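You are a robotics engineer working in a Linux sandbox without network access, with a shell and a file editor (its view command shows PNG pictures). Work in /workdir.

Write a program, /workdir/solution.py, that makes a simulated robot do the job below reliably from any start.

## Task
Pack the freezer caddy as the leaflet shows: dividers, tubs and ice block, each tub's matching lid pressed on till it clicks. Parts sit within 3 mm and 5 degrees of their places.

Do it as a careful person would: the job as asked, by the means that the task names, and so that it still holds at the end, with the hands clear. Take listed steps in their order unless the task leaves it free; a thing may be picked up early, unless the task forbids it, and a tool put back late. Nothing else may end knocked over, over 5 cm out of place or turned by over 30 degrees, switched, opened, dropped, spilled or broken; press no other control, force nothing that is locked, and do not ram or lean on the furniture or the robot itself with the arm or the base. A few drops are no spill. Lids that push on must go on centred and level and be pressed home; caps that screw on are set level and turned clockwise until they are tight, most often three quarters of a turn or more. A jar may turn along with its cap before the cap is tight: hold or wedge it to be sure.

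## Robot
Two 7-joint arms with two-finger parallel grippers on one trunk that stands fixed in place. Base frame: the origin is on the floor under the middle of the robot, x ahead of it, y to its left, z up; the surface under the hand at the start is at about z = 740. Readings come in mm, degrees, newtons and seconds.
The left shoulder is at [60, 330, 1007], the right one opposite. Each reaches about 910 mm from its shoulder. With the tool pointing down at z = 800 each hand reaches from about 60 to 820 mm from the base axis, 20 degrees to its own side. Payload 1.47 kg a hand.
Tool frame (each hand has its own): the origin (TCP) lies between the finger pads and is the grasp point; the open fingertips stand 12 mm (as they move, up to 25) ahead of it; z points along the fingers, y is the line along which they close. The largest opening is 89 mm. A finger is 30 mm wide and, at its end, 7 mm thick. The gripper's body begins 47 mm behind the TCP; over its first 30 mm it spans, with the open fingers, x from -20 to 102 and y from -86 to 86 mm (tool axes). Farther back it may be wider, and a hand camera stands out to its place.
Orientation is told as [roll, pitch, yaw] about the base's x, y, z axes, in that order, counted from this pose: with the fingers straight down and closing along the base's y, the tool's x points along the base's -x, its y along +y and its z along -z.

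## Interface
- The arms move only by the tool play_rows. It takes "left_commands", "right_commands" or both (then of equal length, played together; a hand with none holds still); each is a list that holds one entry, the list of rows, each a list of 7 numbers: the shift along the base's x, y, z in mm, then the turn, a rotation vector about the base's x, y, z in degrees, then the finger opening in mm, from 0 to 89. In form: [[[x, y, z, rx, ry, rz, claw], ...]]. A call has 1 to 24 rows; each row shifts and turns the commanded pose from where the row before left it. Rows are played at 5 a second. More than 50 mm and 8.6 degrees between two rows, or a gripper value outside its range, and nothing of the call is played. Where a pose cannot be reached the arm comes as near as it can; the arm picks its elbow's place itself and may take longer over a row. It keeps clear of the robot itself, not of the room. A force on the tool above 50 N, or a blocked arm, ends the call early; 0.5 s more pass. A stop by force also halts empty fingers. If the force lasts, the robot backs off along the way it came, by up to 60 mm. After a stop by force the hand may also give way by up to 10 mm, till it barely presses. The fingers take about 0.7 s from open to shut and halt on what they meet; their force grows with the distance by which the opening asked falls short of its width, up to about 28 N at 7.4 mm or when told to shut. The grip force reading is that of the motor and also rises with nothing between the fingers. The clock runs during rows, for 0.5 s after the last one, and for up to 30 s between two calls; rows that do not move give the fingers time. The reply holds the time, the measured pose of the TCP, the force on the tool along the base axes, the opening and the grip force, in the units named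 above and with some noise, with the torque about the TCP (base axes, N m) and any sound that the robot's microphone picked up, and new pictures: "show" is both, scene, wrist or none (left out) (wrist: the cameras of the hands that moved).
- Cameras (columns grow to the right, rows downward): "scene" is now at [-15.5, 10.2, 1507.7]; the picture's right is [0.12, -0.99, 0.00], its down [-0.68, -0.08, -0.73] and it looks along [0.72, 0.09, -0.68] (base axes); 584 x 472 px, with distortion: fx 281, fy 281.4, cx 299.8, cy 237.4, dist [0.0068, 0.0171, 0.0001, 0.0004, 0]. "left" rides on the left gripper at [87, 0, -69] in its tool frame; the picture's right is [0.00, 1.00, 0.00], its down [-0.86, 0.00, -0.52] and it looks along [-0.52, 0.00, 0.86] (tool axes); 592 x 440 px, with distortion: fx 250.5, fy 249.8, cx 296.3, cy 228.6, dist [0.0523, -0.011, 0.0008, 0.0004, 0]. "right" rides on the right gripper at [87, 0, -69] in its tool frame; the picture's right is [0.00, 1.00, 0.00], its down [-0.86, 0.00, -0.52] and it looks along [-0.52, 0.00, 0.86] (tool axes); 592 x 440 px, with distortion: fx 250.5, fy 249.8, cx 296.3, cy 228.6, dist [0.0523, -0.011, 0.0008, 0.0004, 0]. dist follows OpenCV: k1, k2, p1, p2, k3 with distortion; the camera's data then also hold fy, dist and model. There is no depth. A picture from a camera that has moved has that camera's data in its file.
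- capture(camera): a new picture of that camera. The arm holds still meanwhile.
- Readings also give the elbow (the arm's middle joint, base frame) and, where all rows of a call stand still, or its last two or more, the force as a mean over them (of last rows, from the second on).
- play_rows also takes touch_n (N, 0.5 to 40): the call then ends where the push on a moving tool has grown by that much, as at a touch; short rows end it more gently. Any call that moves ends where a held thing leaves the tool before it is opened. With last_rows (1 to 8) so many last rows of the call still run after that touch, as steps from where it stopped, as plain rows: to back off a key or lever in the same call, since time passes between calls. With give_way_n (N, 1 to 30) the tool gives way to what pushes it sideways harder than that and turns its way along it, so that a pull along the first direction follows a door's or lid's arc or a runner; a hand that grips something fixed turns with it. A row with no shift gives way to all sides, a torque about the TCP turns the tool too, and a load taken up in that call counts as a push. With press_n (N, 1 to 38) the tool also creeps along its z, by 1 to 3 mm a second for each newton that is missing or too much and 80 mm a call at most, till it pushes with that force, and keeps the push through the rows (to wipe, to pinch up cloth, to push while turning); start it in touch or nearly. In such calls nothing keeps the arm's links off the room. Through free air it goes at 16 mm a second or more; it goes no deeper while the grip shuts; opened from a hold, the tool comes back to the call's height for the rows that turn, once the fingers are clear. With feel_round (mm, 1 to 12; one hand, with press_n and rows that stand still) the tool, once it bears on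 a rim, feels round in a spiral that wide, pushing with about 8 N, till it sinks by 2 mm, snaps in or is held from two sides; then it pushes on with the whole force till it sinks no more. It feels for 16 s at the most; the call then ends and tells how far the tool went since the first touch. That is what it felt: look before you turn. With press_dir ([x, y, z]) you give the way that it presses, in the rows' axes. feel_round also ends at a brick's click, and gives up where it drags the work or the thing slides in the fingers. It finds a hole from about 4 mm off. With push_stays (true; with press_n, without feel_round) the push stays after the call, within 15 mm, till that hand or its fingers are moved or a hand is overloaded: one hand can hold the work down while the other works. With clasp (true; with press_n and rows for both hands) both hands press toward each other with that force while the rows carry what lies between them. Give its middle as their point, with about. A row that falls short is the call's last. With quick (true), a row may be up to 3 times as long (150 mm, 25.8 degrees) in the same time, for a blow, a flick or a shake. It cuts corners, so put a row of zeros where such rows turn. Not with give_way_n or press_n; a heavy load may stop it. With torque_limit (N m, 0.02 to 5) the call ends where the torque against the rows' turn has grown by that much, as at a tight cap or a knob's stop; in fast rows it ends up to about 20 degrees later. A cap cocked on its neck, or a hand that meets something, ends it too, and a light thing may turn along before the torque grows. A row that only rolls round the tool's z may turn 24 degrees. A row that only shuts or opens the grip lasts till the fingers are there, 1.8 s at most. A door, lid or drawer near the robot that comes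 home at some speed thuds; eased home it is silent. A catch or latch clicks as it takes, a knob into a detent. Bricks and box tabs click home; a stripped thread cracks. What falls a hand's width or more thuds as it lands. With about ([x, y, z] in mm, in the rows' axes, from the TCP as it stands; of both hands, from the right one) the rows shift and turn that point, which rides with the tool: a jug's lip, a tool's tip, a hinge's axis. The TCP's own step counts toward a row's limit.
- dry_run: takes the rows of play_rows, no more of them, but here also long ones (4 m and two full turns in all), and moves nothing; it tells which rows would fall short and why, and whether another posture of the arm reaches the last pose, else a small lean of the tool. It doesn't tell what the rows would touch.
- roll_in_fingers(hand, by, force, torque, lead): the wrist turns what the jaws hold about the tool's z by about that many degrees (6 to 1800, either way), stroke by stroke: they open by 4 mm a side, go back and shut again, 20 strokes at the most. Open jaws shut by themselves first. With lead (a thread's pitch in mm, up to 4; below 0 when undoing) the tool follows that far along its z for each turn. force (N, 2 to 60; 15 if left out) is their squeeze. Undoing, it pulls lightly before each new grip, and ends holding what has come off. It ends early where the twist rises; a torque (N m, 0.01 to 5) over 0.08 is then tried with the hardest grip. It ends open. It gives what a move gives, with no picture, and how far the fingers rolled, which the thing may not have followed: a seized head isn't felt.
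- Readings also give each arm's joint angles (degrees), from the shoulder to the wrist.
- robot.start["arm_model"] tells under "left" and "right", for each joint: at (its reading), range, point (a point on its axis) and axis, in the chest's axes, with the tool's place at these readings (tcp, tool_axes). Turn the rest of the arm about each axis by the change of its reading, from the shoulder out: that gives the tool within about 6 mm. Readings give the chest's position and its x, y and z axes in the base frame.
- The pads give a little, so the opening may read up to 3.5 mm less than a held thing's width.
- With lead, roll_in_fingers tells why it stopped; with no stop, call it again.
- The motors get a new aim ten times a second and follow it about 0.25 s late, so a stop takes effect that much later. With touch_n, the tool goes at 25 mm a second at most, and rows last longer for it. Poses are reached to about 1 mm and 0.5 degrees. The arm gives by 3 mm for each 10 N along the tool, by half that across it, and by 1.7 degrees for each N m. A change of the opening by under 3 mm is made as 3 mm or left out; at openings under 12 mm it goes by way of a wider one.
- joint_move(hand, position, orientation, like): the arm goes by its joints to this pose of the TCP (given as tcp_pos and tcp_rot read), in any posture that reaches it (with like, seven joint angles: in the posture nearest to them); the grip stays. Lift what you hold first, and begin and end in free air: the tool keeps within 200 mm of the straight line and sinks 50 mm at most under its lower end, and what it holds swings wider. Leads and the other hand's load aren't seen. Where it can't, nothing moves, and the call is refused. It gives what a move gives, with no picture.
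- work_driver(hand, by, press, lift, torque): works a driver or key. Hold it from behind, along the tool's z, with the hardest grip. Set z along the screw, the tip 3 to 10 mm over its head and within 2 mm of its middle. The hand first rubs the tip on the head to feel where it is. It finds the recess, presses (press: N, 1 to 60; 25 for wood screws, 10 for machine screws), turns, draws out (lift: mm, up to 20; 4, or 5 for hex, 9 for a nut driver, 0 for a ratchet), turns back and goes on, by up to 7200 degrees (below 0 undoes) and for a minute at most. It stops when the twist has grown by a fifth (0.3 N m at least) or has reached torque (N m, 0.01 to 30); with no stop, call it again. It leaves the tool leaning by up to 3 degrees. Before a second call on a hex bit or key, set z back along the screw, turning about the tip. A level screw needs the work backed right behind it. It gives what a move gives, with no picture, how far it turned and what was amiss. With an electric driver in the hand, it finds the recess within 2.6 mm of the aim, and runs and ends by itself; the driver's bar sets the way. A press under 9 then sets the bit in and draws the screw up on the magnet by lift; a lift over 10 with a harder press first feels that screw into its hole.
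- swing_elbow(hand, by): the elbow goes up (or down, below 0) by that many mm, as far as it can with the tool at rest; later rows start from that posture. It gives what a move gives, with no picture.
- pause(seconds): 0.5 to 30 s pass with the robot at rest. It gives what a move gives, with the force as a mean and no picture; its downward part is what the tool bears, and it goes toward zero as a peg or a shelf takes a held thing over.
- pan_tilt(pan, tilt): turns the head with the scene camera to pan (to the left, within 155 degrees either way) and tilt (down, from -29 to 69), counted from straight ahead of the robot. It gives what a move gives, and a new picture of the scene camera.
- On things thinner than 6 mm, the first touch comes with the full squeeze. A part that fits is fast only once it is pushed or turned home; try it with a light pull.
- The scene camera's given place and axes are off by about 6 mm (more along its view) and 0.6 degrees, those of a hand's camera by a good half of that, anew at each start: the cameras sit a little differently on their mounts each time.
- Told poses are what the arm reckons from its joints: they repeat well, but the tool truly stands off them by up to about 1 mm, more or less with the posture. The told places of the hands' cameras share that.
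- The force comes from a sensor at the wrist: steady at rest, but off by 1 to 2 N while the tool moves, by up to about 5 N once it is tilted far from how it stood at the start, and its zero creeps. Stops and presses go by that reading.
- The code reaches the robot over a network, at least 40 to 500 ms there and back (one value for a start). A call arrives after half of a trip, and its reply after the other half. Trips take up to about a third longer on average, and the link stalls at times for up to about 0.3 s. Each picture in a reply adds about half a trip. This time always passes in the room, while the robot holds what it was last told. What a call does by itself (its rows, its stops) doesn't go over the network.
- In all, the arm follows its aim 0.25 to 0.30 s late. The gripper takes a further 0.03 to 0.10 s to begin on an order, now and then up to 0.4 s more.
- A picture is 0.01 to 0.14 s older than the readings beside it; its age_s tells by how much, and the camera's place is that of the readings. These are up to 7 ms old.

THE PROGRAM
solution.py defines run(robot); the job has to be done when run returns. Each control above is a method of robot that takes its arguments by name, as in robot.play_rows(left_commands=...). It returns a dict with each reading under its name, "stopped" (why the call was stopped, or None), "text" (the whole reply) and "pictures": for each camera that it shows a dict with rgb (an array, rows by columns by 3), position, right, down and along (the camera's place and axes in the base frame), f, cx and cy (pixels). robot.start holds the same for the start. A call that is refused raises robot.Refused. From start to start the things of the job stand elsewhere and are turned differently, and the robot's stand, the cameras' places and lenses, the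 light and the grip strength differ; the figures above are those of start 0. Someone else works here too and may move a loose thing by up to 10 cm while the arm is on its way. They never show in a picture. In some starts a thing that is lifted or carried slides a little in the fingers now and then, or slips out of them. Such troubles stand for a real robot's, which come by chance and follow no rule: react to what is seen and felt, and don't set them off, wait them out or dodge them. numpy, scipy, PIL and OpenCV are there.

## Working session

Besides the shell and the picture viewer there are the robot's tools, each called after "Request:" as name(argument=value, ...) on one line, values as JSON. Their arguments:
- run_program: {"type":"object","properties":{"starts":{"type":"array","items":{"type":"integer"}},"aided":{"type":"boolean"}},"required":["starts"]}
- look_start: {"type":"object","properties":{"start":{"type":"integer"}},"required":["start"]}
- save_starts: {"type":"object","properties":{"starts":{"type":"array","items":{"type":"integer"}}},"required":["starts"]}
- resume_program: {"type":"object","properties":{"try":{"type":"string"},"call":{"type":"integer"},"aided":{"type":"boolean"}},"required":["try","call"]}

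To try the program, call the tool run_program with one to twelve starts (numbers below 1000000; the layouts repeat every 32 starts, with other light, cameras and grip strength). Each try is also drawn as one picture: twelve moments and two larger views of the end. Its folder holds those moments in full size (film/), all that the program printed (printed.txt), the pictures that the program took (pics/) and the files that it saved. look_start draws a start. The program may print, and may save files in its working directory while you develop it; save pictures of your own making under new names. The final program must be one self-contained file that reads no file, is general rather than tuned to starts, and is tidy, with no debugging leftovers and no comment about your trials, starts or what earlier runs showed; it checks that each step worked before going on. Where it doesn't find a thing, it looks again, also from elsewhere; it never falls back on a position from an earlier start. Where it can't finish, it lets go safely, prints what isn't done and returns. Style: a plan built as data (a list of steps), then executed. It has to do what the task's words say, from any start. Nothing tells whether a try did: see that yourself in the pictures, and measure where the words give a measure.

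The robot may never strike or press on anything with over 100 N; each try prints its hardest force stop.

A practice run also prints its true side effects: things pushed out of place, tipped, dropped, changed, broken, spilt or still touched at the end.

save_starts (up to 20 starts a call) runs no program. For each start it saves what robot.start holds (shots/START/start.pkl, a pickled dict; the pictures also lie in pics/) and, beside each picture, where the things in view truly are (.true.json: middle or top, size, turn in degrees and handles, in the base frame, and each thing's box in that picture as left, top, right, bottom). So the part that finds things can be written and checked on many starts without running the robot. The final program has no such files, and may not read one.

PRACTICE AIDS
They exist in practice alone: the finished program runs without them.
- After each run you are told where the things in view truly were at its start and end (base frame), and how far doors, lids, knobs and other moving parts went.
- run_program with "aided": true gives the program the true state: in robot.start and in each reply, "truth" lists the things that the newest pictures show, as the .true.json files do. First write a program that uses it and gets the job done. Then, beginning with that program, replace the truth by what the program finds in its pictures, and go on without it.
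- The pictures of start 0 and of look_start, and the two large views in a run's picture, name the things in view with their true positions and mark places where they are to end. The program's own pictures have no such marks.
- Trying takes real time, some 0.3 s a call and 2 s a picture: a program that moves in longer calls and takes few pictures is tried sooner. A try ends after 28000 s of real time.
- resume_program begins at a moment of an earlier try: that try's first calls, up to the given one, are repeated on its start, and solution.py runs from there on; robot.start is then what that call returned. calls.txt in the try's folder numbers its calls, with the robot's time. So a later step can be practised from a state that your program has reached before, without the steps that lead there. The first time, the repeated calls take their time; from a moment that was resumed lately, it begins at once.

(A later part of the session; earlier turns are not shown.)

```bash
cd /workdir && cat src/g_plan.py && cat src/f_packer.py
```

```text
# ---------------------------------------------------------------- the plan

COLUMNS = (-105.0, -35.0, 35.0, 105.0)
BACK, FRONT = 35.0, -35.0


def row(y, *foods):
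    """A row of tubs from left to right, and then their lids."""
    return ([Step("stand", TUBS[food], x, y) for x, food in zip(COLUMNS, foods)]
            + [Step("cap", LIDS[food], x, y) for x, food in zip(COLUMNS, foods)])


PLAN = [
    Step("slot", LONG, 0, 0),
    Step("slot", SHORT, -70, 0, 90),
    Step("slot", SHORT, 0, 0, 90),
    Step("slot", SHORT, 70, 0, 90),
    *row(BACK, "tomato", "tomato", "tomato", "broth"),
    *row(FRONT, "spinach", "spinach", "broth"),
    Step("stand", ICE, COLUMNS[3], FRONT),
]
PLAN += sorted([Step("check", CLOSED.get(FOOD_UNDER.get(step.kind), ICE), step.x, step.y)
                for step in PLAN if step.skill == "cap" or step.kind is ICE], key=lambda step: -step.x)


def run(robot):
    packer = Packer(robot, PLAN)
    try:
        for step in PLAN:
            if step in packer.done: continue #DBG
            packer.do(step)
    except Trouble as trouble:
        print(f"Stopped: {trouble}")
    for _ in range(2):
        with suppress(Trouble):
            packer.let_go()
    left = [f"{step.skill} {step}" for step in PLAN if step not in packer.done]
    print("Not done: " + "; ".join(left) if left else "The caddy is packed.")


# ---------------------------------------------------------------- skills

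ATTEMPTS = 8
BARELY_SEEN = 0.4               # the share of an outline that is left where glare or a neighbour hides the rest
LID_SEAT = 48.0                 # of a closed lid's lower edge over its tub's foot
FOOD_UNDER = {lid: food for food, lid in LIDS.items()}


@dataclass(eq=False)
class Step:
    """One part and its place in the caddy, whose x runs to the right and whose y runs to the back."""
    skill: str
    kind: Kind
    x: float
    y: float
    yaw: float = 0.0

    @property
    def pose(self):
        return upright((self.x, self.y, FLOOR - TABLE + (LID_SEAT if self.skill == "cap" else 0)), self.yaw)

    def __str__(self):
        return f"the {self.kind.name} at {self.x:.0f}, {self.y:.0f} mm from the caddy's middle"


@dataclass
class Load:
    """A thing in a hand."""
    arm: Arm
    kind: Kind
    grasp: Pose                 # the tool's pose in the thing's frame
    width: float                # between the pads
    lay: np.ndarray             # the thing's axes in which it can be put down from this grip

    @property
    def points(self):
        return self.grasp.local(self.kind.hull())

    def locate(self, view):
        """Corrects the grasp by where the hand's camera sees the thing, which may have slid between the pads."""
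        if not self.arm.holding:
            raise Trouble(f"the {self.kind.name} has slipped out of the fingers")
        guess = view.tool @ self.grasp.inverse()
        pads = upright(view.tool.world(Z * 15), heading(view.tool.R[:, 1]) - 90)
        level = fit_outline([view], self.kind.shape, guess, (3, 1.5, 0.5, 0, 0, 1.5), (4, 2, 1.5), axes=pads)
        slid = self.kind not in DIVIDERS and fit_outline([view], self.kind.shape, guess, (5, 1.5, 5, 0, 6, 1.5),
                                                         (8, 4, 2, 1.5), axes=pads)
        print("   in hand", level.change, round(level.support, 2), level.count, *(("slid", slid.change, round(slid.support, 2), slid.doubt[[2, 4]]) if slid is not False else ())) #DBG
        if slid and (not level or np.any(np.abs(slid.change[[2, 4]]) > 1.5 + 3 * slid.doubt[[2, 4]])):
            self.grasp = slid.pose.inverse() @ view.tool
            print("   SLID") #DBG
        elif level.support > BARELY_SEEN:
            self.grasp = level.pose.shifted(-Z * level.change[2]).inverse() @ view.tool
        else:
            raise Trouble(f"the {self.kind.name} does not lie in the fingers as it should")


def rack_under(divider_pose):
    """The rack's plate and the posts between which the dividers stand; the long one stands in the last row."""
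    last_row = upright(divider_pose.p, wrap(divider_pose.yaw + 90, 180) - 90)
    posts = [Thing(Kind("post", (10, 14, 14)), last_row @ Pose(foot))
             for foot in corners((-125, -31, 31, 125), (0, -36, -72), (0,))]
    return posts + [Thing(Kind("plate", (298, 99, 4)), last_row @ Pose((0, -36, -4)))]


def leaflet_behind(divider_pose):
    """The leaflet, which leans back behind the rack."""
    foot = Pose((divider_pose.p[0] + 35, divider_pose.p[1], FLOOR), turn(Y * -60) @ turn(Z * 90))
    return Thing(Kind("leaflet", (430, 330, 10), colour="any"), foot @ Pose((0, -165, -10)))


class Packer:
    """What is known of the table, and the skills that pack the caddy."""

    def __init__(self, robot, plan):
        self.body, self.plan = Body(robot), plan
        self.arms = (self.body.left, self.body.right)
        self.caddy, self.leaflet, self.load = None, None, None
        self.loose, self.trays, self.rack, self.done, self.failed_grips = [], [], [], [], []
        self.unsure, self.caddy_shifted = True, False

    def use(self, arm):
        self.body.other(arm).go_home()
        if arm.turned_over(SHOULDER_ROLL) or arm.turned_over(WRIST_ROLL):
            arm.go_home()
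        return arm

    # Looking

    def sweep(self, arm, x, aside, z, tilt):
        """Views from above, along the arm's half of the table."""
        self.use(arm).claw = 10
        views = []
        for y in (480, 340, 180, 20) if arm.sign > 0 else (-420, -280, -120, 40):
            arm.move(camera_over(np.array([x, min(y + aside, 480), z], float), 180, tilt))
            views.append(arm.look())
        return views

    def survey(self):
        """Looks over the table with both hands' cameras, and from other places while something is missing."""
        caddy, untouched = None, not self.caddy
        for number, line in enumerate(((600, 0, 1090, 28), (700, 30, 1060, 20), (480, -40, 1080, 15))):
            sweeps = [self.sweep(arm, *line) for arm in self.arms]
            if number == 0:
                self.trays = [tray for views in sweeps for tray in find_trays(views)]
                self.loose = [thing for thing in self.loose
                              if thing.standing and any(refit(views, thing, 4).support > 0.45 for views in sweeps)]
            caddy = caddy or max(filter(None, map(find_caddy, sweeps)), key=lambda fit: fit.count, default=None)
            if not caddy:
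                continue
            self.note_caddy(caddy.pose)
            if untouched:
                for _, thing in sorted([entry for views in sweeps for entry in find_parts(views)], key=lambda e: -e[0]):
                    self.note(thing)
            for kind in self.missing():
                for point in sightings(sum(sweeps, []), kind, self.known(), (560, 0), (330, 640)):
                    if self.examine(kind, point):
                        break
            print("survey", self.caddy.pose.p, self.caddy.pose.yaw, len(self.loose), len(self.trays), [kind.name for kind in self.missing()]) #DBG
            if not self.missing():
                return
        if not caddy:
            raise Trouble("the caddy was not found")

    def examine(self, kind, point):
        """Looks at a place from four sides, and notes how the part lies there. Tells whether there is one."""
        arm = self.use(self.arms[int(point[1] < 0)])
        arm.claw, views = OPEN, []
        arm.move(*arm.way_up())
        for bearing in (60, 135, 225, 300):
            tool = Pose(Z * (HIGH + 60), tool_axes(heading(point - arm.shoulder) + bearing * arm.sign))
            arm.move(arm.within_reach(viewpoint(tool, np.minimum(point, (np.inf, 400, np.inf)), 0)))
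            views.append(arm.look())
        thing = find_stray(views, kind, point, self.known() + self.rack)
        print("   EXAMINED", kind.name, *((thing.middle, "%.0f" % lean(thing.pose.R[:, 2]), thing.standing) if thing else ()), [(t["centre"], t["tilt"]) for t in self.body.reading.get("truth", []) if t["name"][-3:] in kind.name and flat_distance(t["centre"], point) < 60]) #DBG
        if thing:
            self.loose.append(thing)
        return bool(thing)

    def note_caddy(self, pose):
        ahead = self.caddy.pose.yaw if self.caddy else -90
        self.caddy = Thing(CADDY, upright([*pose.p[:2], TABLE], ahead + wrap(pose.yaw - ahead, 180)))

    def note(self, thing):
        if all(other.distance(thing.pose.p + Z) > 6 for other in self.loose):
            self.loose.append(thing)
            if thing.kind is LONG:
                self.rack, self.leaflet = rack_under(thing.pose), leaflet_behind(thing.pose)

    def missing(self):
        needed = Counter(step.kind for step in self.plan if step.skill != "check" and step not in self.done)
        return list((needed - Counter(thing.kind for thing in self.loose)).elements())

    def packed(self):
        return [Thing(step.kind, self.caddy.pose @ step.pose) for step in self.done]

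    def known(self):
        return self.loose + self.packed() + self.trays + [self.caddy] + [self.leaflet] * bool(self.leaflet)

    def obstacles(self, beside):
        """Everything on the table but the parts that stand at that pose."""
        return [thing for thing in self.known() if thing.kind.wall or flat_distance(thing.pose.p, beside.p) > 10]

    def spot(self, thing, view, within):
        """Corrects a thing's pose by a view from close by."""
        fit = refit([view], thing, within)
        print("   spot", fit.change[[0, 1, 2, 5]], round(fit.support, 2), fit.count) #DBG
        if fit.support < BARELY_SEEN or flat_distance(fit.pose.p, thing.pose.p) > 1.7 * within:
            raise Trouble(f"the {thing.kind.name} is not where it was")
        thing.pose = upright([*fit.pose.p[:2], thing.pose.p[2]], fit.pose.yaw)

    def spot_caddy(self, arm, view, hiding):
        """Corrects the caddy's pose by a view, or searches for it. Tells whether it has been moved."""
        before = self.caddy.pose.p
        fit = refit([view], self.caddy, 4, hiding + [thing.hull() for thing in self.packed()])
        print("   caddy", fit.change[[0, 1, 2, 5]], round(fit.support, 2), fit.count, fit.doubt[[0, 1, 5]]) #DBG
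        if not fit:
            arm.move(arm.within_reach(arm.aim.shifted(Z * 90)))
            fit = find_caddy([view, arm.look()], [thing.hull() for thing in self.packed()])
        if not fit:
            raise Trouble("the caddy is not where it was")
        self.note_caddy(fit.pose)
        return flat_distance(before, fit.pose.p) > 8

    # Picking

    def choose(self, step):
        """The part that is easiest to bring to the step's place, and the grip for it."""
        place = self.caddy.pose @ step.pose
        things = [thing for thing in self.loose if thing.kind is step.kind]
        things = [thing for thing in things if flat_distance(thing.pose.p, place.p) < 15] or things
        if not things:
            raise Trouble(f"no {step.kind.name} was found")
        options = [(thing, choose_grip(self.arms, thing, self.obstacles(thing.pose), place, self.obstacles(place)))
                   for thing in things]
        return min(options, key=lambda option: option[1].cost)

    def grip(self, thing, grip):
        """Lowers the open fingers round the thing, makes sure that it is still there, and shuts them."""
        arm, kind, handle = grip.arm, thing.kind, handle_of(thing.kind)
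        tool = thing.pose @ grip.pick @ grip.hold
        self.failed_grips.append(tool)
        arm.claw = opening_for(handle.width)
        arm.move(lifted(tool), tool.shifted(Z * (kind.size[2] - handle.low + 6)))
        if arm.move(tool, step=4, touch=5):
            raise Trouble(f"the fingers met something beside the {kind.name}")
        self.spot(thing, arm.look(), 3)
        arm.shut_on(handle.width, min(3, handle.width / 2))
        self.failed_grips.pop()
        print("   gripped", arm.gap, arm.read("grasp_force"), arm.force, arm.pose.p - tool.p) #DBG
        hold = grip.hold.shifted(Z * (arm.pose.p[2] - tool.p[2]))
        self.load = Load(arm, kind, grip.place @ hold, handle.width, np.eye(3))

    def take(self, step):
        """Looks at a part for the step from close by, grips it and lifts it clear. Gives the arm that holds it."""
        thing, grip = self.choose(step)
        arm, kind, flat = self.use(grip.arm), thing.kind, step.skill == "slot"
        tool = thing.pose @ grip.pick @ grip.hold
        print("   take", arm.side, "cost %.1f" % grip.cost, "at", thing.pose.p, "tilt", *swing_and_yaw(tool.R)) #DBG
        top = np.r_[(tool if flat else thing.pose).p[:2], thing.pose.p[2] + kind.levels[-1]]
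        arm.claw = OPEN
        arm.move(lifted(arm.aim), viewpoint(lifted(tool), top, -8 if flat else 18))
        self.loose.remove(thing)
        self.spot(thing, arm.look(), 6)
        self.grip(thing, grip)
        arm.move(arm.aim.shifted(Z * 14), step=5)
        arm.move(lifted(arm.aim, self.load.points))
        return arm

    # Placing

    def find_place(self, step):
        """Carries the load near its place, and gives that place as the hand's camera sees it."""
        load, arm = self.load, self.load.arm
        for _ in range(3):
            place = self.caddy.pose @ step.pose
            above = lifted(place @ load.grasp, load.points)
            station = above.shifted(Z * 50) if step.skill == "slot" else viewpoint(above, np.r_[place.p[:2], FLOOR + 40], 18)
            arm.move(station, pivot=load.points.mean(0))
            view = arm.look()
            load.locate(view)
            hiding = [view.tool.world(load.points)]
            if not self.spot_caddy(arm, view, hiding):
                break
        place = self.caddy.pose @ step.pose
        if step.skill == "cap":
            tub = Thing(TUBS[FOOD_UNDER[step.kind]], place.shifted(-Z * LID_SEAT))
            fit = refit([view], tub, 4, hiding)
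            print("   tub", fit.change[:3], round(fit.support, 2), fit.count) #DBG
            if not fit:
                raise Trouble(f"the {tub.kind.name} is not in its place")
            place = Pose([*fit.pose.p[:2], place.p[2]], place.R)
        return place

    def set_down(self, step, hover, touch, proud):
        """Lowers the load into its place from the height hover, and lets go if it is less than proud over it.

        A lid that lands on the rim pushes the tub toward the side to which it is off, so the next aim is the other way.
        """
        load, arm, place, allowance = self.load, self.load.arm, None, np.zeros(3)
        for _ in range(4):
            before, place = place, self.find_place(step)
            if before and step.skill == "cap":
                allowance += unit(before.p - place.p) * min(0.7, 2 * flat_distance(before.p, place.p))
            arm.move(lifted(place @ load.grasp, load.points), (place @ load.grasp).shifted(Z * hover))
            load.locate(arm.look())
            tool = place.shifted(allowance) @ load.grasp
            arm.move(tool.shifted(Z * (hover - 1)), tool.shifted(-Z * 1.0), step=3, touch=touch)
            print("   lowered", arm.pose.p - tool.p, turn_vector(arm.pose.R @ tool.R.T), arm.force) #DBG
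            if arm.pose.p[2] - tool.p[2] < proud:
                self.release(load)
                return place
            arm.move(lifted(arm.aim, load.points), step=12)
        raise Trouble(f"the {step.kind.name} does not go into its place")

    def release(self, load):
        """Opens the fingers and raises them over what they held."""
        arm, self.load = load.arm, None
        arm.set_claw(opening_for(load.width))
        top = arm.aim.world(load.points)[:, 2].max()
        arm.move(lifted(arm.aim, height=top + 8), step=10)

    def press_on(self, arm, top, proud, force):
        """Presses with shut fingers on a thing whose top is to lie at this point, unless it is more than proud over it.

        Gives how far over the point the fingers ended.
        """
        yaw = swing_and_yaw(arm.aim.R)[1]
        tools = [Pose(top, tool_axes(yaw, tilt)) @ Pose((13 * bool(tilt), 0, -fingertip(0))) for tilt in range(0, 35, 5)]
        tool = min(tools, key=lambda tool: arm.strain(tool) + (1 + tool.R[2, 2]) * 20)
        arm.move(tool.shifted(Z * (proud + 15)))
        arm.set_claw(0)
        touched = arm.move(tool.shifted(Z * (proud + 5)), tool.shifted(-Z * 4), step=2.5, touch=4)
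        print("   tips", touched, arm.pose.p - tool.p, *swing_and_yaw(tool.R)) #DBG
        if touched and arm.pose.p[2] - tool.p[2] < proud:
            arm.press(force, proud + 1)
        height = arm.pose.p[2] - tool.p[2]
        print("   height %.1f" % height) #DBG
        arm.move(arm.aim.shifted(Z * 15), step=8)
        return height

    def inspect(self, step, arm):
        """Looks at the part just placed, and once more from higher up if it is not seen. Gives it as it stands."""
        arm.claw = OPEN
        for height, bearing in ((50, 16), (100, 5)):
            place = self.caddy.pose @ step.pose
            station = viewpoint(lifted(Pose(place.p, arm.aim.R)).shifted(Z * height), np.r_[place.p[:2], FLOOR + 40], bearing)
            if step.skill == "slot":
                station = lifted(arm.aim).shifted(Z * height)
                aside = station.R[:, 1]
                station = station.shifted(60 * aside * np.sign(aside @ (arm.shoulder - station.p)))
            arm.move(lifted(arm.aim), arm.within_reach(station))
            view = arm.look()
            self.spot_caddy(arm, view, [Thing(step.kind, place).hull()])
            place = self.caddy.pose @ step.pose
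            fit = refit([view], Thing(step.kind, place), 4)
            print("   OFF", fit.change[[0, 1, 2, 5]], round(fit.support, 2), fit.count) #DBG
            if fit:
                return Thing(step.kind, upright([*fit.pose.p[:2], place.p[2]], fit.pose.yaw))
        raise Trouble(f"the {step.kind.name} is not seen in its place")

    def centre(self, step, arm):
        """Checks where the part stands, and shifts it while it is off its place."""
        for limit in (1.8, 2.0, 2.2, 2.8):
            thing, place = self.inspect(step, arm), self.caddy.pose @ step.pose
            if flat_distance(thing.pose.p, place.p) < limit and abs(wrap(thing.pose.yaw - place.yaw)) < 1.5 * limit:
                return
            around, shift = self.obstacles(place), place @ thing.pose.inverse()
            self.grip(thing, choose_grip([arm], thing, around, place, around))
            tool = arm.pose
            arm.move(tool.shifted(Z * 2), (shift @ tool).shifted(Z * 2), step=1)
            arm.move(shift @ tool, step=1, touch=3)
            self.release(self.load)
        raise Trouble(f"the {step.kind.name} does not stay in the middle of its place")

    # Setting fallen parts upright

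    def pinch(self, arm, pose, pinch):
        """Slides the open fingers over a thing with this pose and shuts them. Gives the tool's pose in its frame."""
        tool = pose @ pinch.hold
        if arm.move(tool @ Pose(-Z * 12), tool @ Pose(Z * 1.5), step=4, touch=4):
            print("   touched", tool.local(arm.pose.p), arm.force) #DBG
            if tool.local(arm.pose.p)[2] < -pinch.depth - 3:
                raise Trouble("the fingers met something on their way")
        arm.shut_on(pinch.width, min(7, pinch.width / 2))
        print("   pinched", arm.side, pinch.width, arm.gap, arm.force, tool.local(arm.pose.p)) #DBG
        return pinch.hold @ Pose(Z * tool.local(arm.pose.p)[2])

    def hand_over(self, handover):
        """Passes the load to the other hand in the air."""
        load, giver, taker = self.load, self.load.arm, self.body.other(self.load.arm)
        giver.move(handover.pose @ load.grasp, pivot=load.points.mean(0))
        taker.claw = opening_for(handover.pinch.width)
        taker.move(handover.pose @ handover.pinch.hold @ Pose(-Z * 70))
        taker.look() #DBG
        try:
            grasp = self.pinch(taker, giver.pose @ load.grasp.inverse(), handover.pinch)
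            self.load = Load(taker, load.kind, grasp, taker.gap, np.eye(3))
        finally:
            idle, width = (taker, handover.pinch.width) if self.load is load else (giver, load.width)
            idle.set_claw(opening_for(width))
            idle.move(idle.aim @ Pose(-Z * 90), step=12)
            idle.go_home()

    def put_down(self):
        """Sets the load on a free spot of the table, and gives that spot."""
        load, arm = self.load, self.load.arm
        spot = free_spot(load, self.known())
        tool = spot @ load.grasp
        arm.move(*arm.way_up(load.points), lifted(tool, load.points, HIGH), pivot=load.points.mean(0))
        arm.move(lifted(tool, load.points))
        arm.move(tool.shifted(-Z * 8), step=5, touch=5)
        print("   put down", spot.p, arm.pose.p - tool.p, arm.force) #DBG
        self.release(load)
        self.failed_grips.clear()
        return spot

    def seize(self, plan):
        """Comes down on a thing and pinches it as planned."""
        thing, arm, pinch = plan.thing, self.use(plan.arm), plan.pinch
        tool = plan.pose @ pinch.hold
        print("   RESCUE", thing.kind.name, arm.side, pinch.hold.p, pinch.width, pinch.depth, *swing_and_yaw(tool.R), *((plan.handover.pinch.hold.p, plan.handover.pinch.depth, "%.1f" % plan.handover.cost) if plan.handover else ())) #DBG
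        before = tool @ Pose(-Z * 50)
        self.failed_grips.append(tool)
        arm.claw = opening_for(pinch.width)
        arm.move(*arm.way_up(), arm.within_reach(lifted(before, height=HIGH)))
        if arm.move(before, step=5, touch=5):
            raise Trouble(f"the hand met something over the {thing.kind.name}")
        grasp = self.pinch(arm, plan.pose, pinch)
        self.failed_grips.pop()
        return Load(arm, thing.kind, grasp, arm.gap, plan.pose.R if plan.handover else np.eye(3))

    def plan_for(self, thing, movable=()):
        fixed = [other for other in self.known() + self.rack if other is not thing and other not in movable]
        return plan_rescue(self.arms, thing, fixed, movable, self.failed_grips)

    def rescue(self, plan):
        """Picks up a part and stands it on a free spot of the table."""
        thing, arm = plan.thing, plan.arm
        self.loose.remove(thing)
        self.load = self.seize(plan)
        arm.move(arm.aim.shifted(Z * 30), step=5)
        if plan.handover:
            arm.move(*arm.way_up(self.load.points))
            self.hand_over(plan.handover)
        self.find_again(Thing(thing.kind, self.put_down()))

    def find_again(self, thing):
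        if not self.examine(thing.kind, thing.middle):
            raise Trouble(f"the {thing.kind.name} is not where it should be")

    def shift_caddy(self, stray):
        """Slides the caddy by its wall a little way off a part that has fallen beside it."""
        foot = self.caddy.pose.world(CADDY.shape[0].points * (1, 1, 0.1))
        shift = way_out(foot, circle(32), {**dict.fromkeys(self.loose + self.trays + self.rack, 5), stray: 60})
        wall = self.seize(self.plan_for(self.caddy))
        self.caddy_shifted, start = True, wall.arm.pose.p
        try:
            wall.arm.move(wall.arm.aim.shifted(shift), step=4, touch=12)
        finally:
            self.caddy.pose = self.caddy.pose.shifted((wall.arm.pose.p - start) * (1, 1, 0))
            print("   SHIFTED caddy", shift, wall.arm.pose.p - start, wall.arm.force) #DBG
            self.release(wall)

    def draw_out(self, plan):
        """Slides a divider that lies flat on the table under the fingertips, if that makes room. Tells whether it does."""
        thing, arm = plan.thing, plan.arm
        if thing.kind not in DIVIDERS or thing.hull()[:, 2].max() > FLOOR + 4:
            return False
        edges = thing.pose.world(corners(np.linspace(-0.5, 0.5, 21), (0,), (0, 1)) * thing.kind.size)
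        shift = way_out(edges, np.concatenate([circle(radius) for radius in (0, 7, 14, 21)]),
                        {other: 20 for other in self.known() + self.rack if other is not thing})
        if not shift.any():
            return False
        tool = Pose(thing.middle, plan.pose.R @ plan.pinch.hold.R) @ Pose(-Z * fingertip(0))
        self.use(arm).claw = 0
        arm.move(*arm.way_up(), arm.within_reach(lifted(tool, height=HIGH)), lifted(tool))
        arm.move(tool.shifted(-Z * 4), step=4, touch=4)
        arm.move(arm.aim.shifted(-Z * 2), arm.aim.shifted(shift - Z * 2), step=2, touch=15)
        print("   DRAWN", shift, arm.pose.p - tool.p, arm.force) #DBG
        return True

    def resisted(self, thing):
        """Whether a grip has failed on the thing where it is now."""
        return any(thing.distance(tool.world(Z * 20)) < 0 for tool in self.failed_grips)

    def tidy(self):
        """Stands up the parts that have fallen, the uppermost first, and makes room for the fingers where need be."""
        for _ in range(6):
            strays = [thing for thing in self.loose if not thing.standing or self.resisted(thing)]
            if not strays:
                return
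            stray = max(strays, key=lambda thing: thing.hull()[:, 2].max())
            movable = [thing for thing in self.loose if thing.standing and thing is not stray]
            if not self.caddy_shifted and np.any(2 * np.abs(self.caddy.pose.local(stray.middle)[:2]) > CADDY.size[:2]):
                movable.append(self.caddy)
            plan = self.plan_for(stray, movable)
            if plan.blockers: print("   BLOCKED by", [(thing.kind.name, thing.pose.p) for thing in plan.blockers]) #DBG
            if self.caddy in plan.blockers:
                self.shift_caddy(stray)
            elif plan.blockers:
                self.rescue(self.plan_for(plan.blockers[0]))
            elif not ((plan.cramped or self.failed_grips) and self.draw_out(plan)):
                self.rescue(plan)
                continue
            self.loose.remove(stray)
            self.find_again(stray)
        raise Trouble("a part does not stay upright")

    # The skills that the plan names

    def slot(self, step):
        arm = self.take(step)
        place = self.set_down(step, hover=41, touch=6, proud=20)
        if abs(self.press_on(arm, place.p + Z * step.kind.size[2], proud=21, force=8)) > 2.5:
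            raise Trouble(f"the {step.kind.name} does not go all the way down")
        self.inspect(step, arm)
        self.done.append(step)

    def stand(self, step):
        arm = self.take(step)
        self.set_down(step, hover=41, touch=4, proud=10)
        self.centre(step, arm)
        self.done.append(step)

    def cap(self, step):
        for _ in range(3):
            arm = self.take(step)
            self.body.clicked = False
            try:
                place = self.set_down(step, hover=15, touch=4, proud=4.5)
                self.press_on(arm, place.p + Z * step.kind.size[2], proud=5, force=38)
            finally:
                self.done += [step] * self.body.clicked
            if self.body.clicked:
                return
            self.loose.append(self.inspect(step, arm))
        raise Trouble(f"the {step.kind.name} does not click")

    def check(self, step):
        self.centre(step, self.use(self.arms[int(step.x > 0)]))
        self.done.append(step)

    # Carrying out a step

    def let_go(self):
        """Puts down what a hand still holds, and takes both hands clear."""
        if self.load and self.load.arm.holding:
            self.use(self.load.arm)
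            self.put_down()
        self.load = None
        for arm in sorted(self.arms, key=lambda arm: arm.pose.p[2]):
            arm.go_home()

    def get_bearings(self):
        self.let_go()
        for arm in self.arms:
            if not arm.calibrated:
                self.use(arm).calibrate()
        self.survey()
        self.unsure = False

    def do(self, step):
        """Does a step. After a trouble it looks over the table again and begins the step anew."""
        for _ in range(ATTEMPTS):
            try:
                if self.unsure:
                    self.get_bearings()
                self.tidy()
                getattr(self, step.skill)(step)
            except Trouble as trouble:
                print(f"Trouble with {step}: {trouble}")
                self.unsure = True
            if step in self.done:
                return
        raise Trouble(f"{step} did not succeed")
```

```bash
cd /workdir && cat src/a_geometry.py src/b_vision.py
```

```text
"""Packs the freezer caddy as its leaflet shows: dividers, tubs, lids and ice block.

Lengths are in mm, angles in degrees and forces in N.
"""
import itertools
from collections import Counter
from contextlib import suppress
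from dataclasses import dataclass
from functools import cached_property, lru_cache

import cv2
import numpy as np
from scipy.optimize import least_squares, minimize
from scipy.spatial import cKDTree
from scipy.spatial.transform import Rotation

# ---------------------------------------------------------------- geometry

X, Y, Z = np.eye(3)
NOTHING = np.zeros((0, 3))
FINGERS_DOWN = np.diag([-1.0, 1.0, -1.0])
CAMERA_IN_TOOL = np.array([87.0, 0.0, -69.0])
CAMERA_TILT = 31.0              # tilt of the tool at which its camera looks straight down
TABLE = 740.0
FLOOR = TABLE + 4.0             # inside the trays, the rack and the caddy
CLEAR = TABLE + 78.0            # above everything that stands on the table
HIGH = TABLE + 145.0            # also above what may have fallen onto the caddy


class Trouble(Exception):
    """A step did not go as it should."""


class FellShort(Trouble):
    """An arm did not get to the pose that it was sent to."""


def turn(vector):
    """The matrix of a rotation vector."""
    return cv2.Rodrigues(np.radians(np.asarray(vector, float)))[0]


def turn_vector(matrix):
    return Rotation.from_matrix(matrix).as_rotvec(degrees=True)


def unit(v):
    return v / np.maximum(np.linalg.norm(v, axis=-1, keepdims=True), 1e-9)


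def wrap(angle, period=360.0):
    return (angle + period / 2) % period - period / 2


def heading(v):
    return float(np.degrees(np.arctan2(v[1], v[0])))


def lean(direction):
    """The angle between a direction and straight up."""
    return float(np.degrees(np.arccos(np.clip(direction[2], -1, 1))))


def flat_distance(a, b):
    return float(np.hypot(a[0] - b[0], a[1] - b[1]))


class Pose:
    """A frame: its origin p and its axes, the columns of R."""

    def __init__(self, p=(0, 0, 0), R=np.eye(3)):
        self.p, self.R = np.array(p, float), np.array(R, float)

    def __matmul__(self, other):
        return Pose(self.world(other.p), self.R @ other.R)

    def inverse(self):
        return Pose(-self.p @ self.R, self.R.T)

    def world(self, points):
        return np.asarray(points, float) @ self.R.T + self.p

    def local(self, points):
        return (np.asarray(points, float) - self.p) @ self.R

    def shifted(self, by):
        return Pose(self.p + by, self.R)

    def nudged(self, x):
        """Shifted by x[:3] and turned by x[3:], both in its own axes."""
        return self @ Pose(x[:3], turn(x[3:]))

    @property
    def yaw(self):
        return heading(self.R[:, 0])


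def upright(p, yaw=0.0):
    return Pose(p, turn(Z * yaw))


def tool_axes(yaw, tilt=0.0):
    """Fingers down, turned by yaw, with the camera's side raised by tilt."""
    return turn(Z * yaw) @ turn(Y * tilt) @ FINGERS_DOWN


def camera_over(point, yaw, tilt=CAMERA_TILT):
    """The tool pose that brings the hand's camera to this point."""
    R = tool_axes(yaw, tilt)
    return Pose(point - R @ CAMERA_IN_TOOL, R)


def fingertip(gap):
    """How far the fingertips stand ahead of the TCP; they ride on 55 mm links."""
    return float(np.sqrt(55.0 ** 2 - (gap / 2 - 9.0) ** 2) - 29.75)


def corners(xs, ys, zs):
    return np.array(list(itertools.product(xs, ys, zs)), float)


def circle(radius, z=0.0, count=24):
    a = np.arange(count) * 2 * np.pi / count
    return np.c_[radius * np.cos(a), radius * np.sin(a), np.full(count, float(z))]


def gripper_hulls(gap):
    """Convex pieces of the gripper, in the tool frame."""
    tip, half = fingertip(gap), gap / 2
    finger = [corners((-15, 15), (half, half + 7), (tip, tip - 39)),
              corners((-9, 9), (half, half + 13), (tip - 7, tip - 40)),
              np.r_[corners((-15, 15), (half + 3, half + 18), (tip - 37,)),
                    corners((-15, 15), (14, half + 48), (tip - 72,))]]
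    return finger + [hull * (1, -1, 1) for hull in finger] + [corners((-24, 24), (-50, 50), (-43, -80))]


# ---------------------------------------------------------------- pictures

HUES = {"red": (5, 17), "yellow": (42, 13), "green": (103, 34), "teal": (176, 27), "blue": (215, 13)}


class View:
    """A picture of a hand's camera, with the camera's corrected place."""

    def __init__(self, picture, tool, gap, mount=np.zeros(6), white=np.ones(3)):
        self.rgb = picture["rgb"].astype(np.float32) / np.float32(white)
        self.K = np.array([[picture["f"], 0, picture["cx"]],
                           [0, picture.get("fy", picture["f"]), picture["cy"]], [0, 0, 1.0]])
        self.dist = np.array(picture.get("dist", np.zeros(5)), float)
        u, _, vt = np.linalg.svd(np.c_[picture["right"], picture["down"], picture["along"]])
        self.told = Pose(picture["position"], u @ vt)
        self.tool, self.gap = tool, gap
        self.maps = {}
        self.remount(mount)

    def remount(self, mount):
        self.camera = self.told.nudged(mount)
        self.free = np.zeros(self.rgb.shape[:2], np.uint8)
        self.free[3:-3, 3:-3] = 1
        self.free = self.without([self.tool.world(hull) for hull in gripper_hulls(self.gap)])

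    def without(self, hulls):
        """The mask of usable pixels, less those that the convex hulls cover."""
        covered = np.zeros_like(self.free)
        for hull in hulls:
            cv2.fillConvexPoly(covered, cv2.convexHull(np.int32(np.round(self.project(hull)))), 1)
        return self.free & (1 - cv2.dilate(covered, np.ones((7, 7), np.uint8)))

    def project(self, points):
        q = self.camera.local(points)
        xy = q[..., :2] / np.maximum(q[..., 2:], 1e-3)
        k1, k2, p1, p2, k3 = self.dist
        r = np.minimum((xy * xy).sum(-1), 3.0)
        x, y = np.clip(xy[..., 0], -20, 20), np.clip(xy[..., 1], -20, 20)
        gain = 1 + r * (k1 + r * (k2 + r * k3))
        return np.stack([self.K[0, 0] * (x * gain + 2 * p1 * x * y + p2 * (r + 2 * x * x)) + self.K[0, 2],
                         self.K[1, 1] * (y * gain + 2 * p2 * x * y + p1 * (r + 2 * y * y)) + self.K[1, 2]], -1)

    def sees(self, points):
        return bool(sample(self.free, self.project(points)).all())

    def channel(self, name):
        """A map in which things of that colour stand out; "white" is brightness."""
        if name not in self.maps:
            r, g, b = cv2.split(cv2.GaussianBlur(self.rgb, (0, 0), 0.7))
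            self.maps[name] = {"red": lambda: r - (g + b) / 2, "yellow": lambda: (r + g) / 2 - b,
                               "green": lambda: 1.5 * (g - 0.35 * r - 0.65 * b),
                               "teal": lambda: np.minimum(g, b) - r, "blue": lambda: b - (r + g) / 2,
                               "white": lambda: 80 * np.log((r + g + b) / 3 + 20)}[name]()
        return self.maps[name]

    def coloured(self, name):
        """How surely each pixel has that colour, from 0 to 1."""
        if "hsv" not in self.maps:
            self.maps["hsv"] = cv2.cvtColor(cv2.GaussianBlur(self.rgb, (0, 0), 1.0), cv2.COLOR_RGB2HSV)
        hue, saturation, value = cv2.split(self.maps["hsv"])
        middle, width = HUES[name]
        least = {"green": 0.1, "teal": 0.2}.get(name, 0.3)
        return (np.clip((width - np.abs(wrap(hue - middle))) / 4 + 0.5, 0, 1)
                * np.clip((saturation * value / (value + 5) - least) / 0.15, 0, 1)).astype(np.float32)

    def tinted(self, name):
        """How surely each pixel has at least a tint of that colour, as food has behind a tub's wall."""
        r, g, b = cv2.split(np.log(cv2.GaussianBlur(self.rgb, (0, 0), 1.2) + 12))
        green, warm = (tint - np.median(tint) for tint in (g - (r + b) / 2, r - b))
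        tests = {"red": (-green - 0.055, warm / 4 + 0.02),
                 "yellow": (warm / 5 - 0.055, green + 0.01, warm / 2 - green),
                 "green": (green - 0.045, green - np.abs(warm) / 2 + 0.01)}[name]
        return np.clip(np.min(tests, 0) / 0.04 + 0.5, 0, 1)

    @cached_property
    def wood(self):
        """The pixels that show the wooden floor: a yellowish patch far longer than any tub or lid."""
        _, labels, boxes, _ = cv2.connectedComponentsWithStats(np.uint8(self.tinted("yellow") > 0.3))
        return cv2.dilate(np.uint8((labels > 0) & (boxes[labels, 2:4].max(-1) > 230)), np.ones((7, 7), np.uint8))

    def bright_lines(self):
        """How surely each pixel lies on a thin bright line, from 0 to 1."""
        lines = cv2.morphologyEx(self.channel("white"), cv2.MORPH_TOPHAT, np.ones((9, 9), np.uint8))
        return np.clip((lines - 2) / 8, 0, 1)


def sample(image, pixels):
    pixels = np.asarray(pixels, np.float32)
    if pixels.ndim == 2:
        return sample(image, pixels[None])[0]
    return cv2.remap(image, pixels[..., 0], pixels[..., 1], cv2.INTER_LINEAR)


class Grid:
    """A level raster, on which pictures are laid out as seen from above."""

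    def __init__(self, middle, reach, step):
        self.step, self.low = step, np.asarray(middle[:2], float) - reach
        self.xy = self.low + np.stack(np.meshgrid(*[np.arange(0, 2 * r, step) for r in np.broadcast_to(reach, 2)]), -1)

    def lay(self, view, image, z):
        """The image on the plane at height z, and where on that plane the view sees."""
        pixels = view.project(np.dstack([self.xy, np.full(self.xy.shape[:2], z)]))
        return sample(image, pixels), sample(view.free, pixels) > 0

    def point(self, column, row, z):
        return np.r_[self.low + self.step * np.array([column, row]), z]


# ---------------------------------------------------------------- camera mounts

def texture_matches(views, half=14, search=10):
    """Pairs of views with the rays in which both see the same patches of the table."""
    grid = Grid(np.mean([view.tool.p for view in views], 0), 280, 1.2)
    layers = []
    for view in views:
        layer, seen = grid.lay(view, view.channel("white"), TABLE)
        inner = cv2.erode(np.uint8(seen), np.ones((2 * (half + search) + 1,) * 2, np.uint8), borderValue=0)
        layers.append((cv2.GaussianBlur(layer, (0, 0), 1.0) - cv2.GaussianBlur(layer, (0, 0), 6), inner > 0))
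    matches, wide = [], half + search
    for a, b in itertools.combinations(range(len(views)), 2):
        pairs = []
        for i, j in 20 * np.argwhere((layers[a][1] & layers[b][1])[::20, ::20]):
            patch = layers[a][0][i - half:i + half + 1, j - half:j + half + 1]
            if patch.std() < 0.5:
                continue
            score = cv2.matchTemplate(layers[b][0][i - wide:i + wide + 1, j - wide:j + wide + 1],
                                      patch, cv2.TM_CCOEFF_NORMED)
            _, best, _, (column, row) = cv2.minMaxLoc(score)
            if best < 0.8 or not 0 < min(column, row) <= max(column, row) < 2 * search:
                continue
            w = score[row - 1:row + 2, column - 1:column + 2]
            cross = (w[0, 0] + w[2, 2] - w[0, 2] - w[2, 0]) / 4
            bend = np.array([[w[1, 0] - 2 * best + w[1, 2], cross], [cross, w[0, 1] - 2 * best + w[2, 1]]])
            if np.linalg.eigvalsh(bend)[1] < -0.02:
                fine = np.linalg.solve(bend, [(w[1, 0] - w[1, 2]) / 2, (w[0, 1] - w[2, 1]) / 2])
                pairs.append((grid.point(j, i, TABLE),
                              grid.point(j + column - search + fine[0], i + row - search + fine[1], TABLE)))
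        if pairs:
            here, there = np.array(pairs).transpose(1, 0, 2)
            matches.append((a, b, views[a].camera.local(here), views[b].camera.local(there)))
    return matches


def find_mount(views):
    """How the camera truly sits on the hand: the correction with which all views agree on the table."""
    def on_table(camera, rays):
        d = rays @ camera.R.T
        return camera.p[:2] + d[:, :2] * (TABLE - camera.p[2]) / d[:, 2:]

    def misses(x):
        cameras = [view.told.nudged(x) for view in views]
        return np.concatenate([(on_table(cameras[a], here) - on_table(cameras[b], there)).ravel()
                               for a, b, here, there in matches] + [x / (8, 8, 12, 1, 1, 1)])

    mount = np.zeros(6)
    for scale in (1.5, 0.5):
        matches = texture_matches(views)
        if len(matches) < len(views):
            return None
        mount = least_squares(misses, mount, loss="cauchy", f_scale=scale).x
        for view in views:
            view.remount(mount)
    return mount if np.median(np.abs(misses(mount))) < 0.7 else None


# ---------------------------------------------------------------- outlines

@dataclass
class Edges:
    """Points on a thing's rounded edges, each between two faces with the normals side and top."""
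    points: np.ndarray
    along: np.ndarray
    side: np.ndarray
    top: np.ndarray
    rounding: float
    colour: str
    window: tuple = ()          # the radius and height of a level disc that the points must be seen against

    def outline(self, eye):
        """The points that are on the outline as seen from eye, and their outward normals."""
        out = unit(np.cross(self.along, eye - self.points))
        out *= np.sign((out * (self.side + self.top)).sum(1))[:, None]
        on = ((out * self.side).sum(1) >= 0) & ((out * self.top).sum(1) >= -0.02)
        if self.window:
            rays = self.points - eye
            on &= np.hypot(*(eye + rays * (self.window[1] - eye[2]) / rays[:, 2:]).T[:2]) < self.window[0]
        inner = self.points - self.rounding * (self.side + self.top)
        return (inner + self.rounding * out)[on], self.along[on], out[on]


def box_edges(size, rounding, colour, pitch, margin=4.0, top_only=False):
    """The edges of a box that stands on the origin."""
    half, rows = np.array(size) / 2, []
    for k, (i, j) in enumerate(((1, 2), (0, 2), (0, 1))):
        reach = max(half[k] - margin, 0.0)
        for t, si, sj in itertools.product(np.linspace(-reach, reach, int(2 * reach / pitch) + 1), (-1, 1), (-1, 1)):
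            if not top_only or (j == 2 and sj > 0):
                along, side, top = np.eye(3)[k], si * np.eye(3)[i], sj * np.eye(3)[j]
                rows.append((t * along + (side + top) * half + Z * half[2], along, side, top))
    return Edges(*np.array(rows).transpose(1, 0, 2), rounding, colour)


def ring_edges(radius, levels, rounding, colour, window=(), count=64):
    """Level circles round the origin; each level is (z, 1 for a top edge, -1 for a foot, 0 for a bare disc)."""
    side = np.tile(circle(1, 0, count), (len(levels), 1))
    z, facing = np.repeat(np.array(levels, float), count, 0).T
    return Edges(radius * side + np.outer(z, Z), np.cross(Z, side), side, np.outer(facing, Z), rounding, colour, window)


@dataclass
class Fit:
    pose: Pose
    support: float              # the share of the outline in sight that lies on an edge
    count: int                  # the number of points on an edge
    witnesses: int              # the number of views that have a fair share of them
    change: np.ndarray          # the shift and turn from the guess
    doubt: np.ndarray           # how far these may be off

    def __bool__(self):
        return self.support > 0.55 and self.count > 15


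def edge_points(view, free, edges, pose, reach):
    """Searches the picture across the outline; gives the edges found and the number of points in sight."""
    points, along, out = edges.outline(pose.local(view.camera.p))
    if not len(points):
        return None, 0
    pixels = view.project(pose.world(points))
    tangent = unit(view.project(pose.world(points + 0.2 * along)) - pixels)
    normal = tangent[:, ::-1] * (1, -1)
    scale = ((view.project(pose.world(points + 0.2 * out)) - pixels) * normal).sum(1) / 0.2
    normal *= np.sign(scale)[:, None]
    seen = sample(free, pixels) > 0
    if not seen.any():
        return None, 0
    points, pixels, tangent, normal = points[seen], pixels[seen], tangent[seen], normal[seen]
    span = max(reach * np.median(np.abs(scale[seen])), 2.0)
    steps = np.arange(-np.ceil(span) - 1, np.ceil(span) + 1.1, 0.5)
    line = pixels[:, None] + normal[:, None] * steps[:, None]
    profile = sum(sample(view.channel(edges.colour), line + k * tangent[:, None]) for k in (-1.5, 0, 1.5)) / 3
    fall = (profile[:, :-4] - profile[:, 4:]) / 2 * (sample(free, line)[:, 2:-2] > 0)
    steps, rows = steps[2:-2], np.arange(len(points))
    best = np.clip((fall * np.exp(-0.5 * (steps / span) ** 2)).argmax(1), 1, len(steps) - 2)
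    for _ in range(3):
        best = np.clip(best + np.argmax([fall[rows, best + k] for k in (-1, 0, 1)], 0) - 1, 1, len(steps) - 2)
    before, peak, after = (fall[rows, best + k] for k in (-1, 0, 1))
    good = (peak > max(1.5, 0.2 * np.percentile(peak, 75))) & (peak >= before) & (peak >= after)
    offset = steps[best] + 0.25 * (before - after) / np.minimum(before - 2 * peak + after, -1e-6)
    return (view, points[good], (pixels + normal * offset[:, None])[good], normal[good]), len(points)


def fit_outline(views, shape, guess, freedom, reaches=(6, 3, 1.5), hiding=(), axes=None):
    """Moves a shape (a list of Edges) from the guess till its outline lies on the edges in the views.

    freedom tells how far the guess may be off along and about the axes (its own, if none are given).
    hiding lists the hulls of things that stand in front.
    """
    freedom, axes = np.array(freedom, float), axes or guess
    basis, offset = np.diag(freedom)[:, freedom > 0], axes.inverse() @ guess
    masks = [view.without(hiding) for view in views]

    def moved(x):
        return axes.nudged(basis @ x) @ offset

    def misses(x):
        pose = moved(x)
        return np.concatenate([((view.project(pose.world(points)) - pixels) * normal).sum(1)
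                               for view, points, pixels, normal in found])

    x = np.zeros(basis.shape[1])
    for reach in reaches:
        results = [edge_points(view, mask, edges, moved(x), reach)
                   for view, mask in zip(views, masks) for edges in shape]
        found = [result for result, count in results if count and len(result[1])]
        if sum(len(result[1]) for result in found) < 8:
            return Fit(guess, 0.0, 0, 0, 0 * freedom, freedom)
        for _ in range(5):
            miss = misses(x)
            slope = np.array([misses(x + 1e-3 * e) - miss for e in np.eye(len(x))]).T / 1e-3
            weight = 1 / (1 + (miss / max(0.5, 1.5 * np.median(np.abs(miss)))) ** 2)
            stiffness = slope.T @ (slope * weight[:, None]) + np.eye(len(x))
            x = x - np.linalg.solve(stiffness, slope.T @ (weight * miss) + x)
    hits = Counter(itertools.compress([view for view, points, _, _ in found for _ in points], np.abs(misses(x)) < 1.2))
    count = sum(hits.values())
    doubt = np.sqrt(np.diag(basis @ np.linalg.inv(stiffness) @ basis.T))
    return Fit(moved(x), count / sum(n for _, n in results), count, sum(n > 15 for n in hits.values()), basis @ x, doubt)
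```

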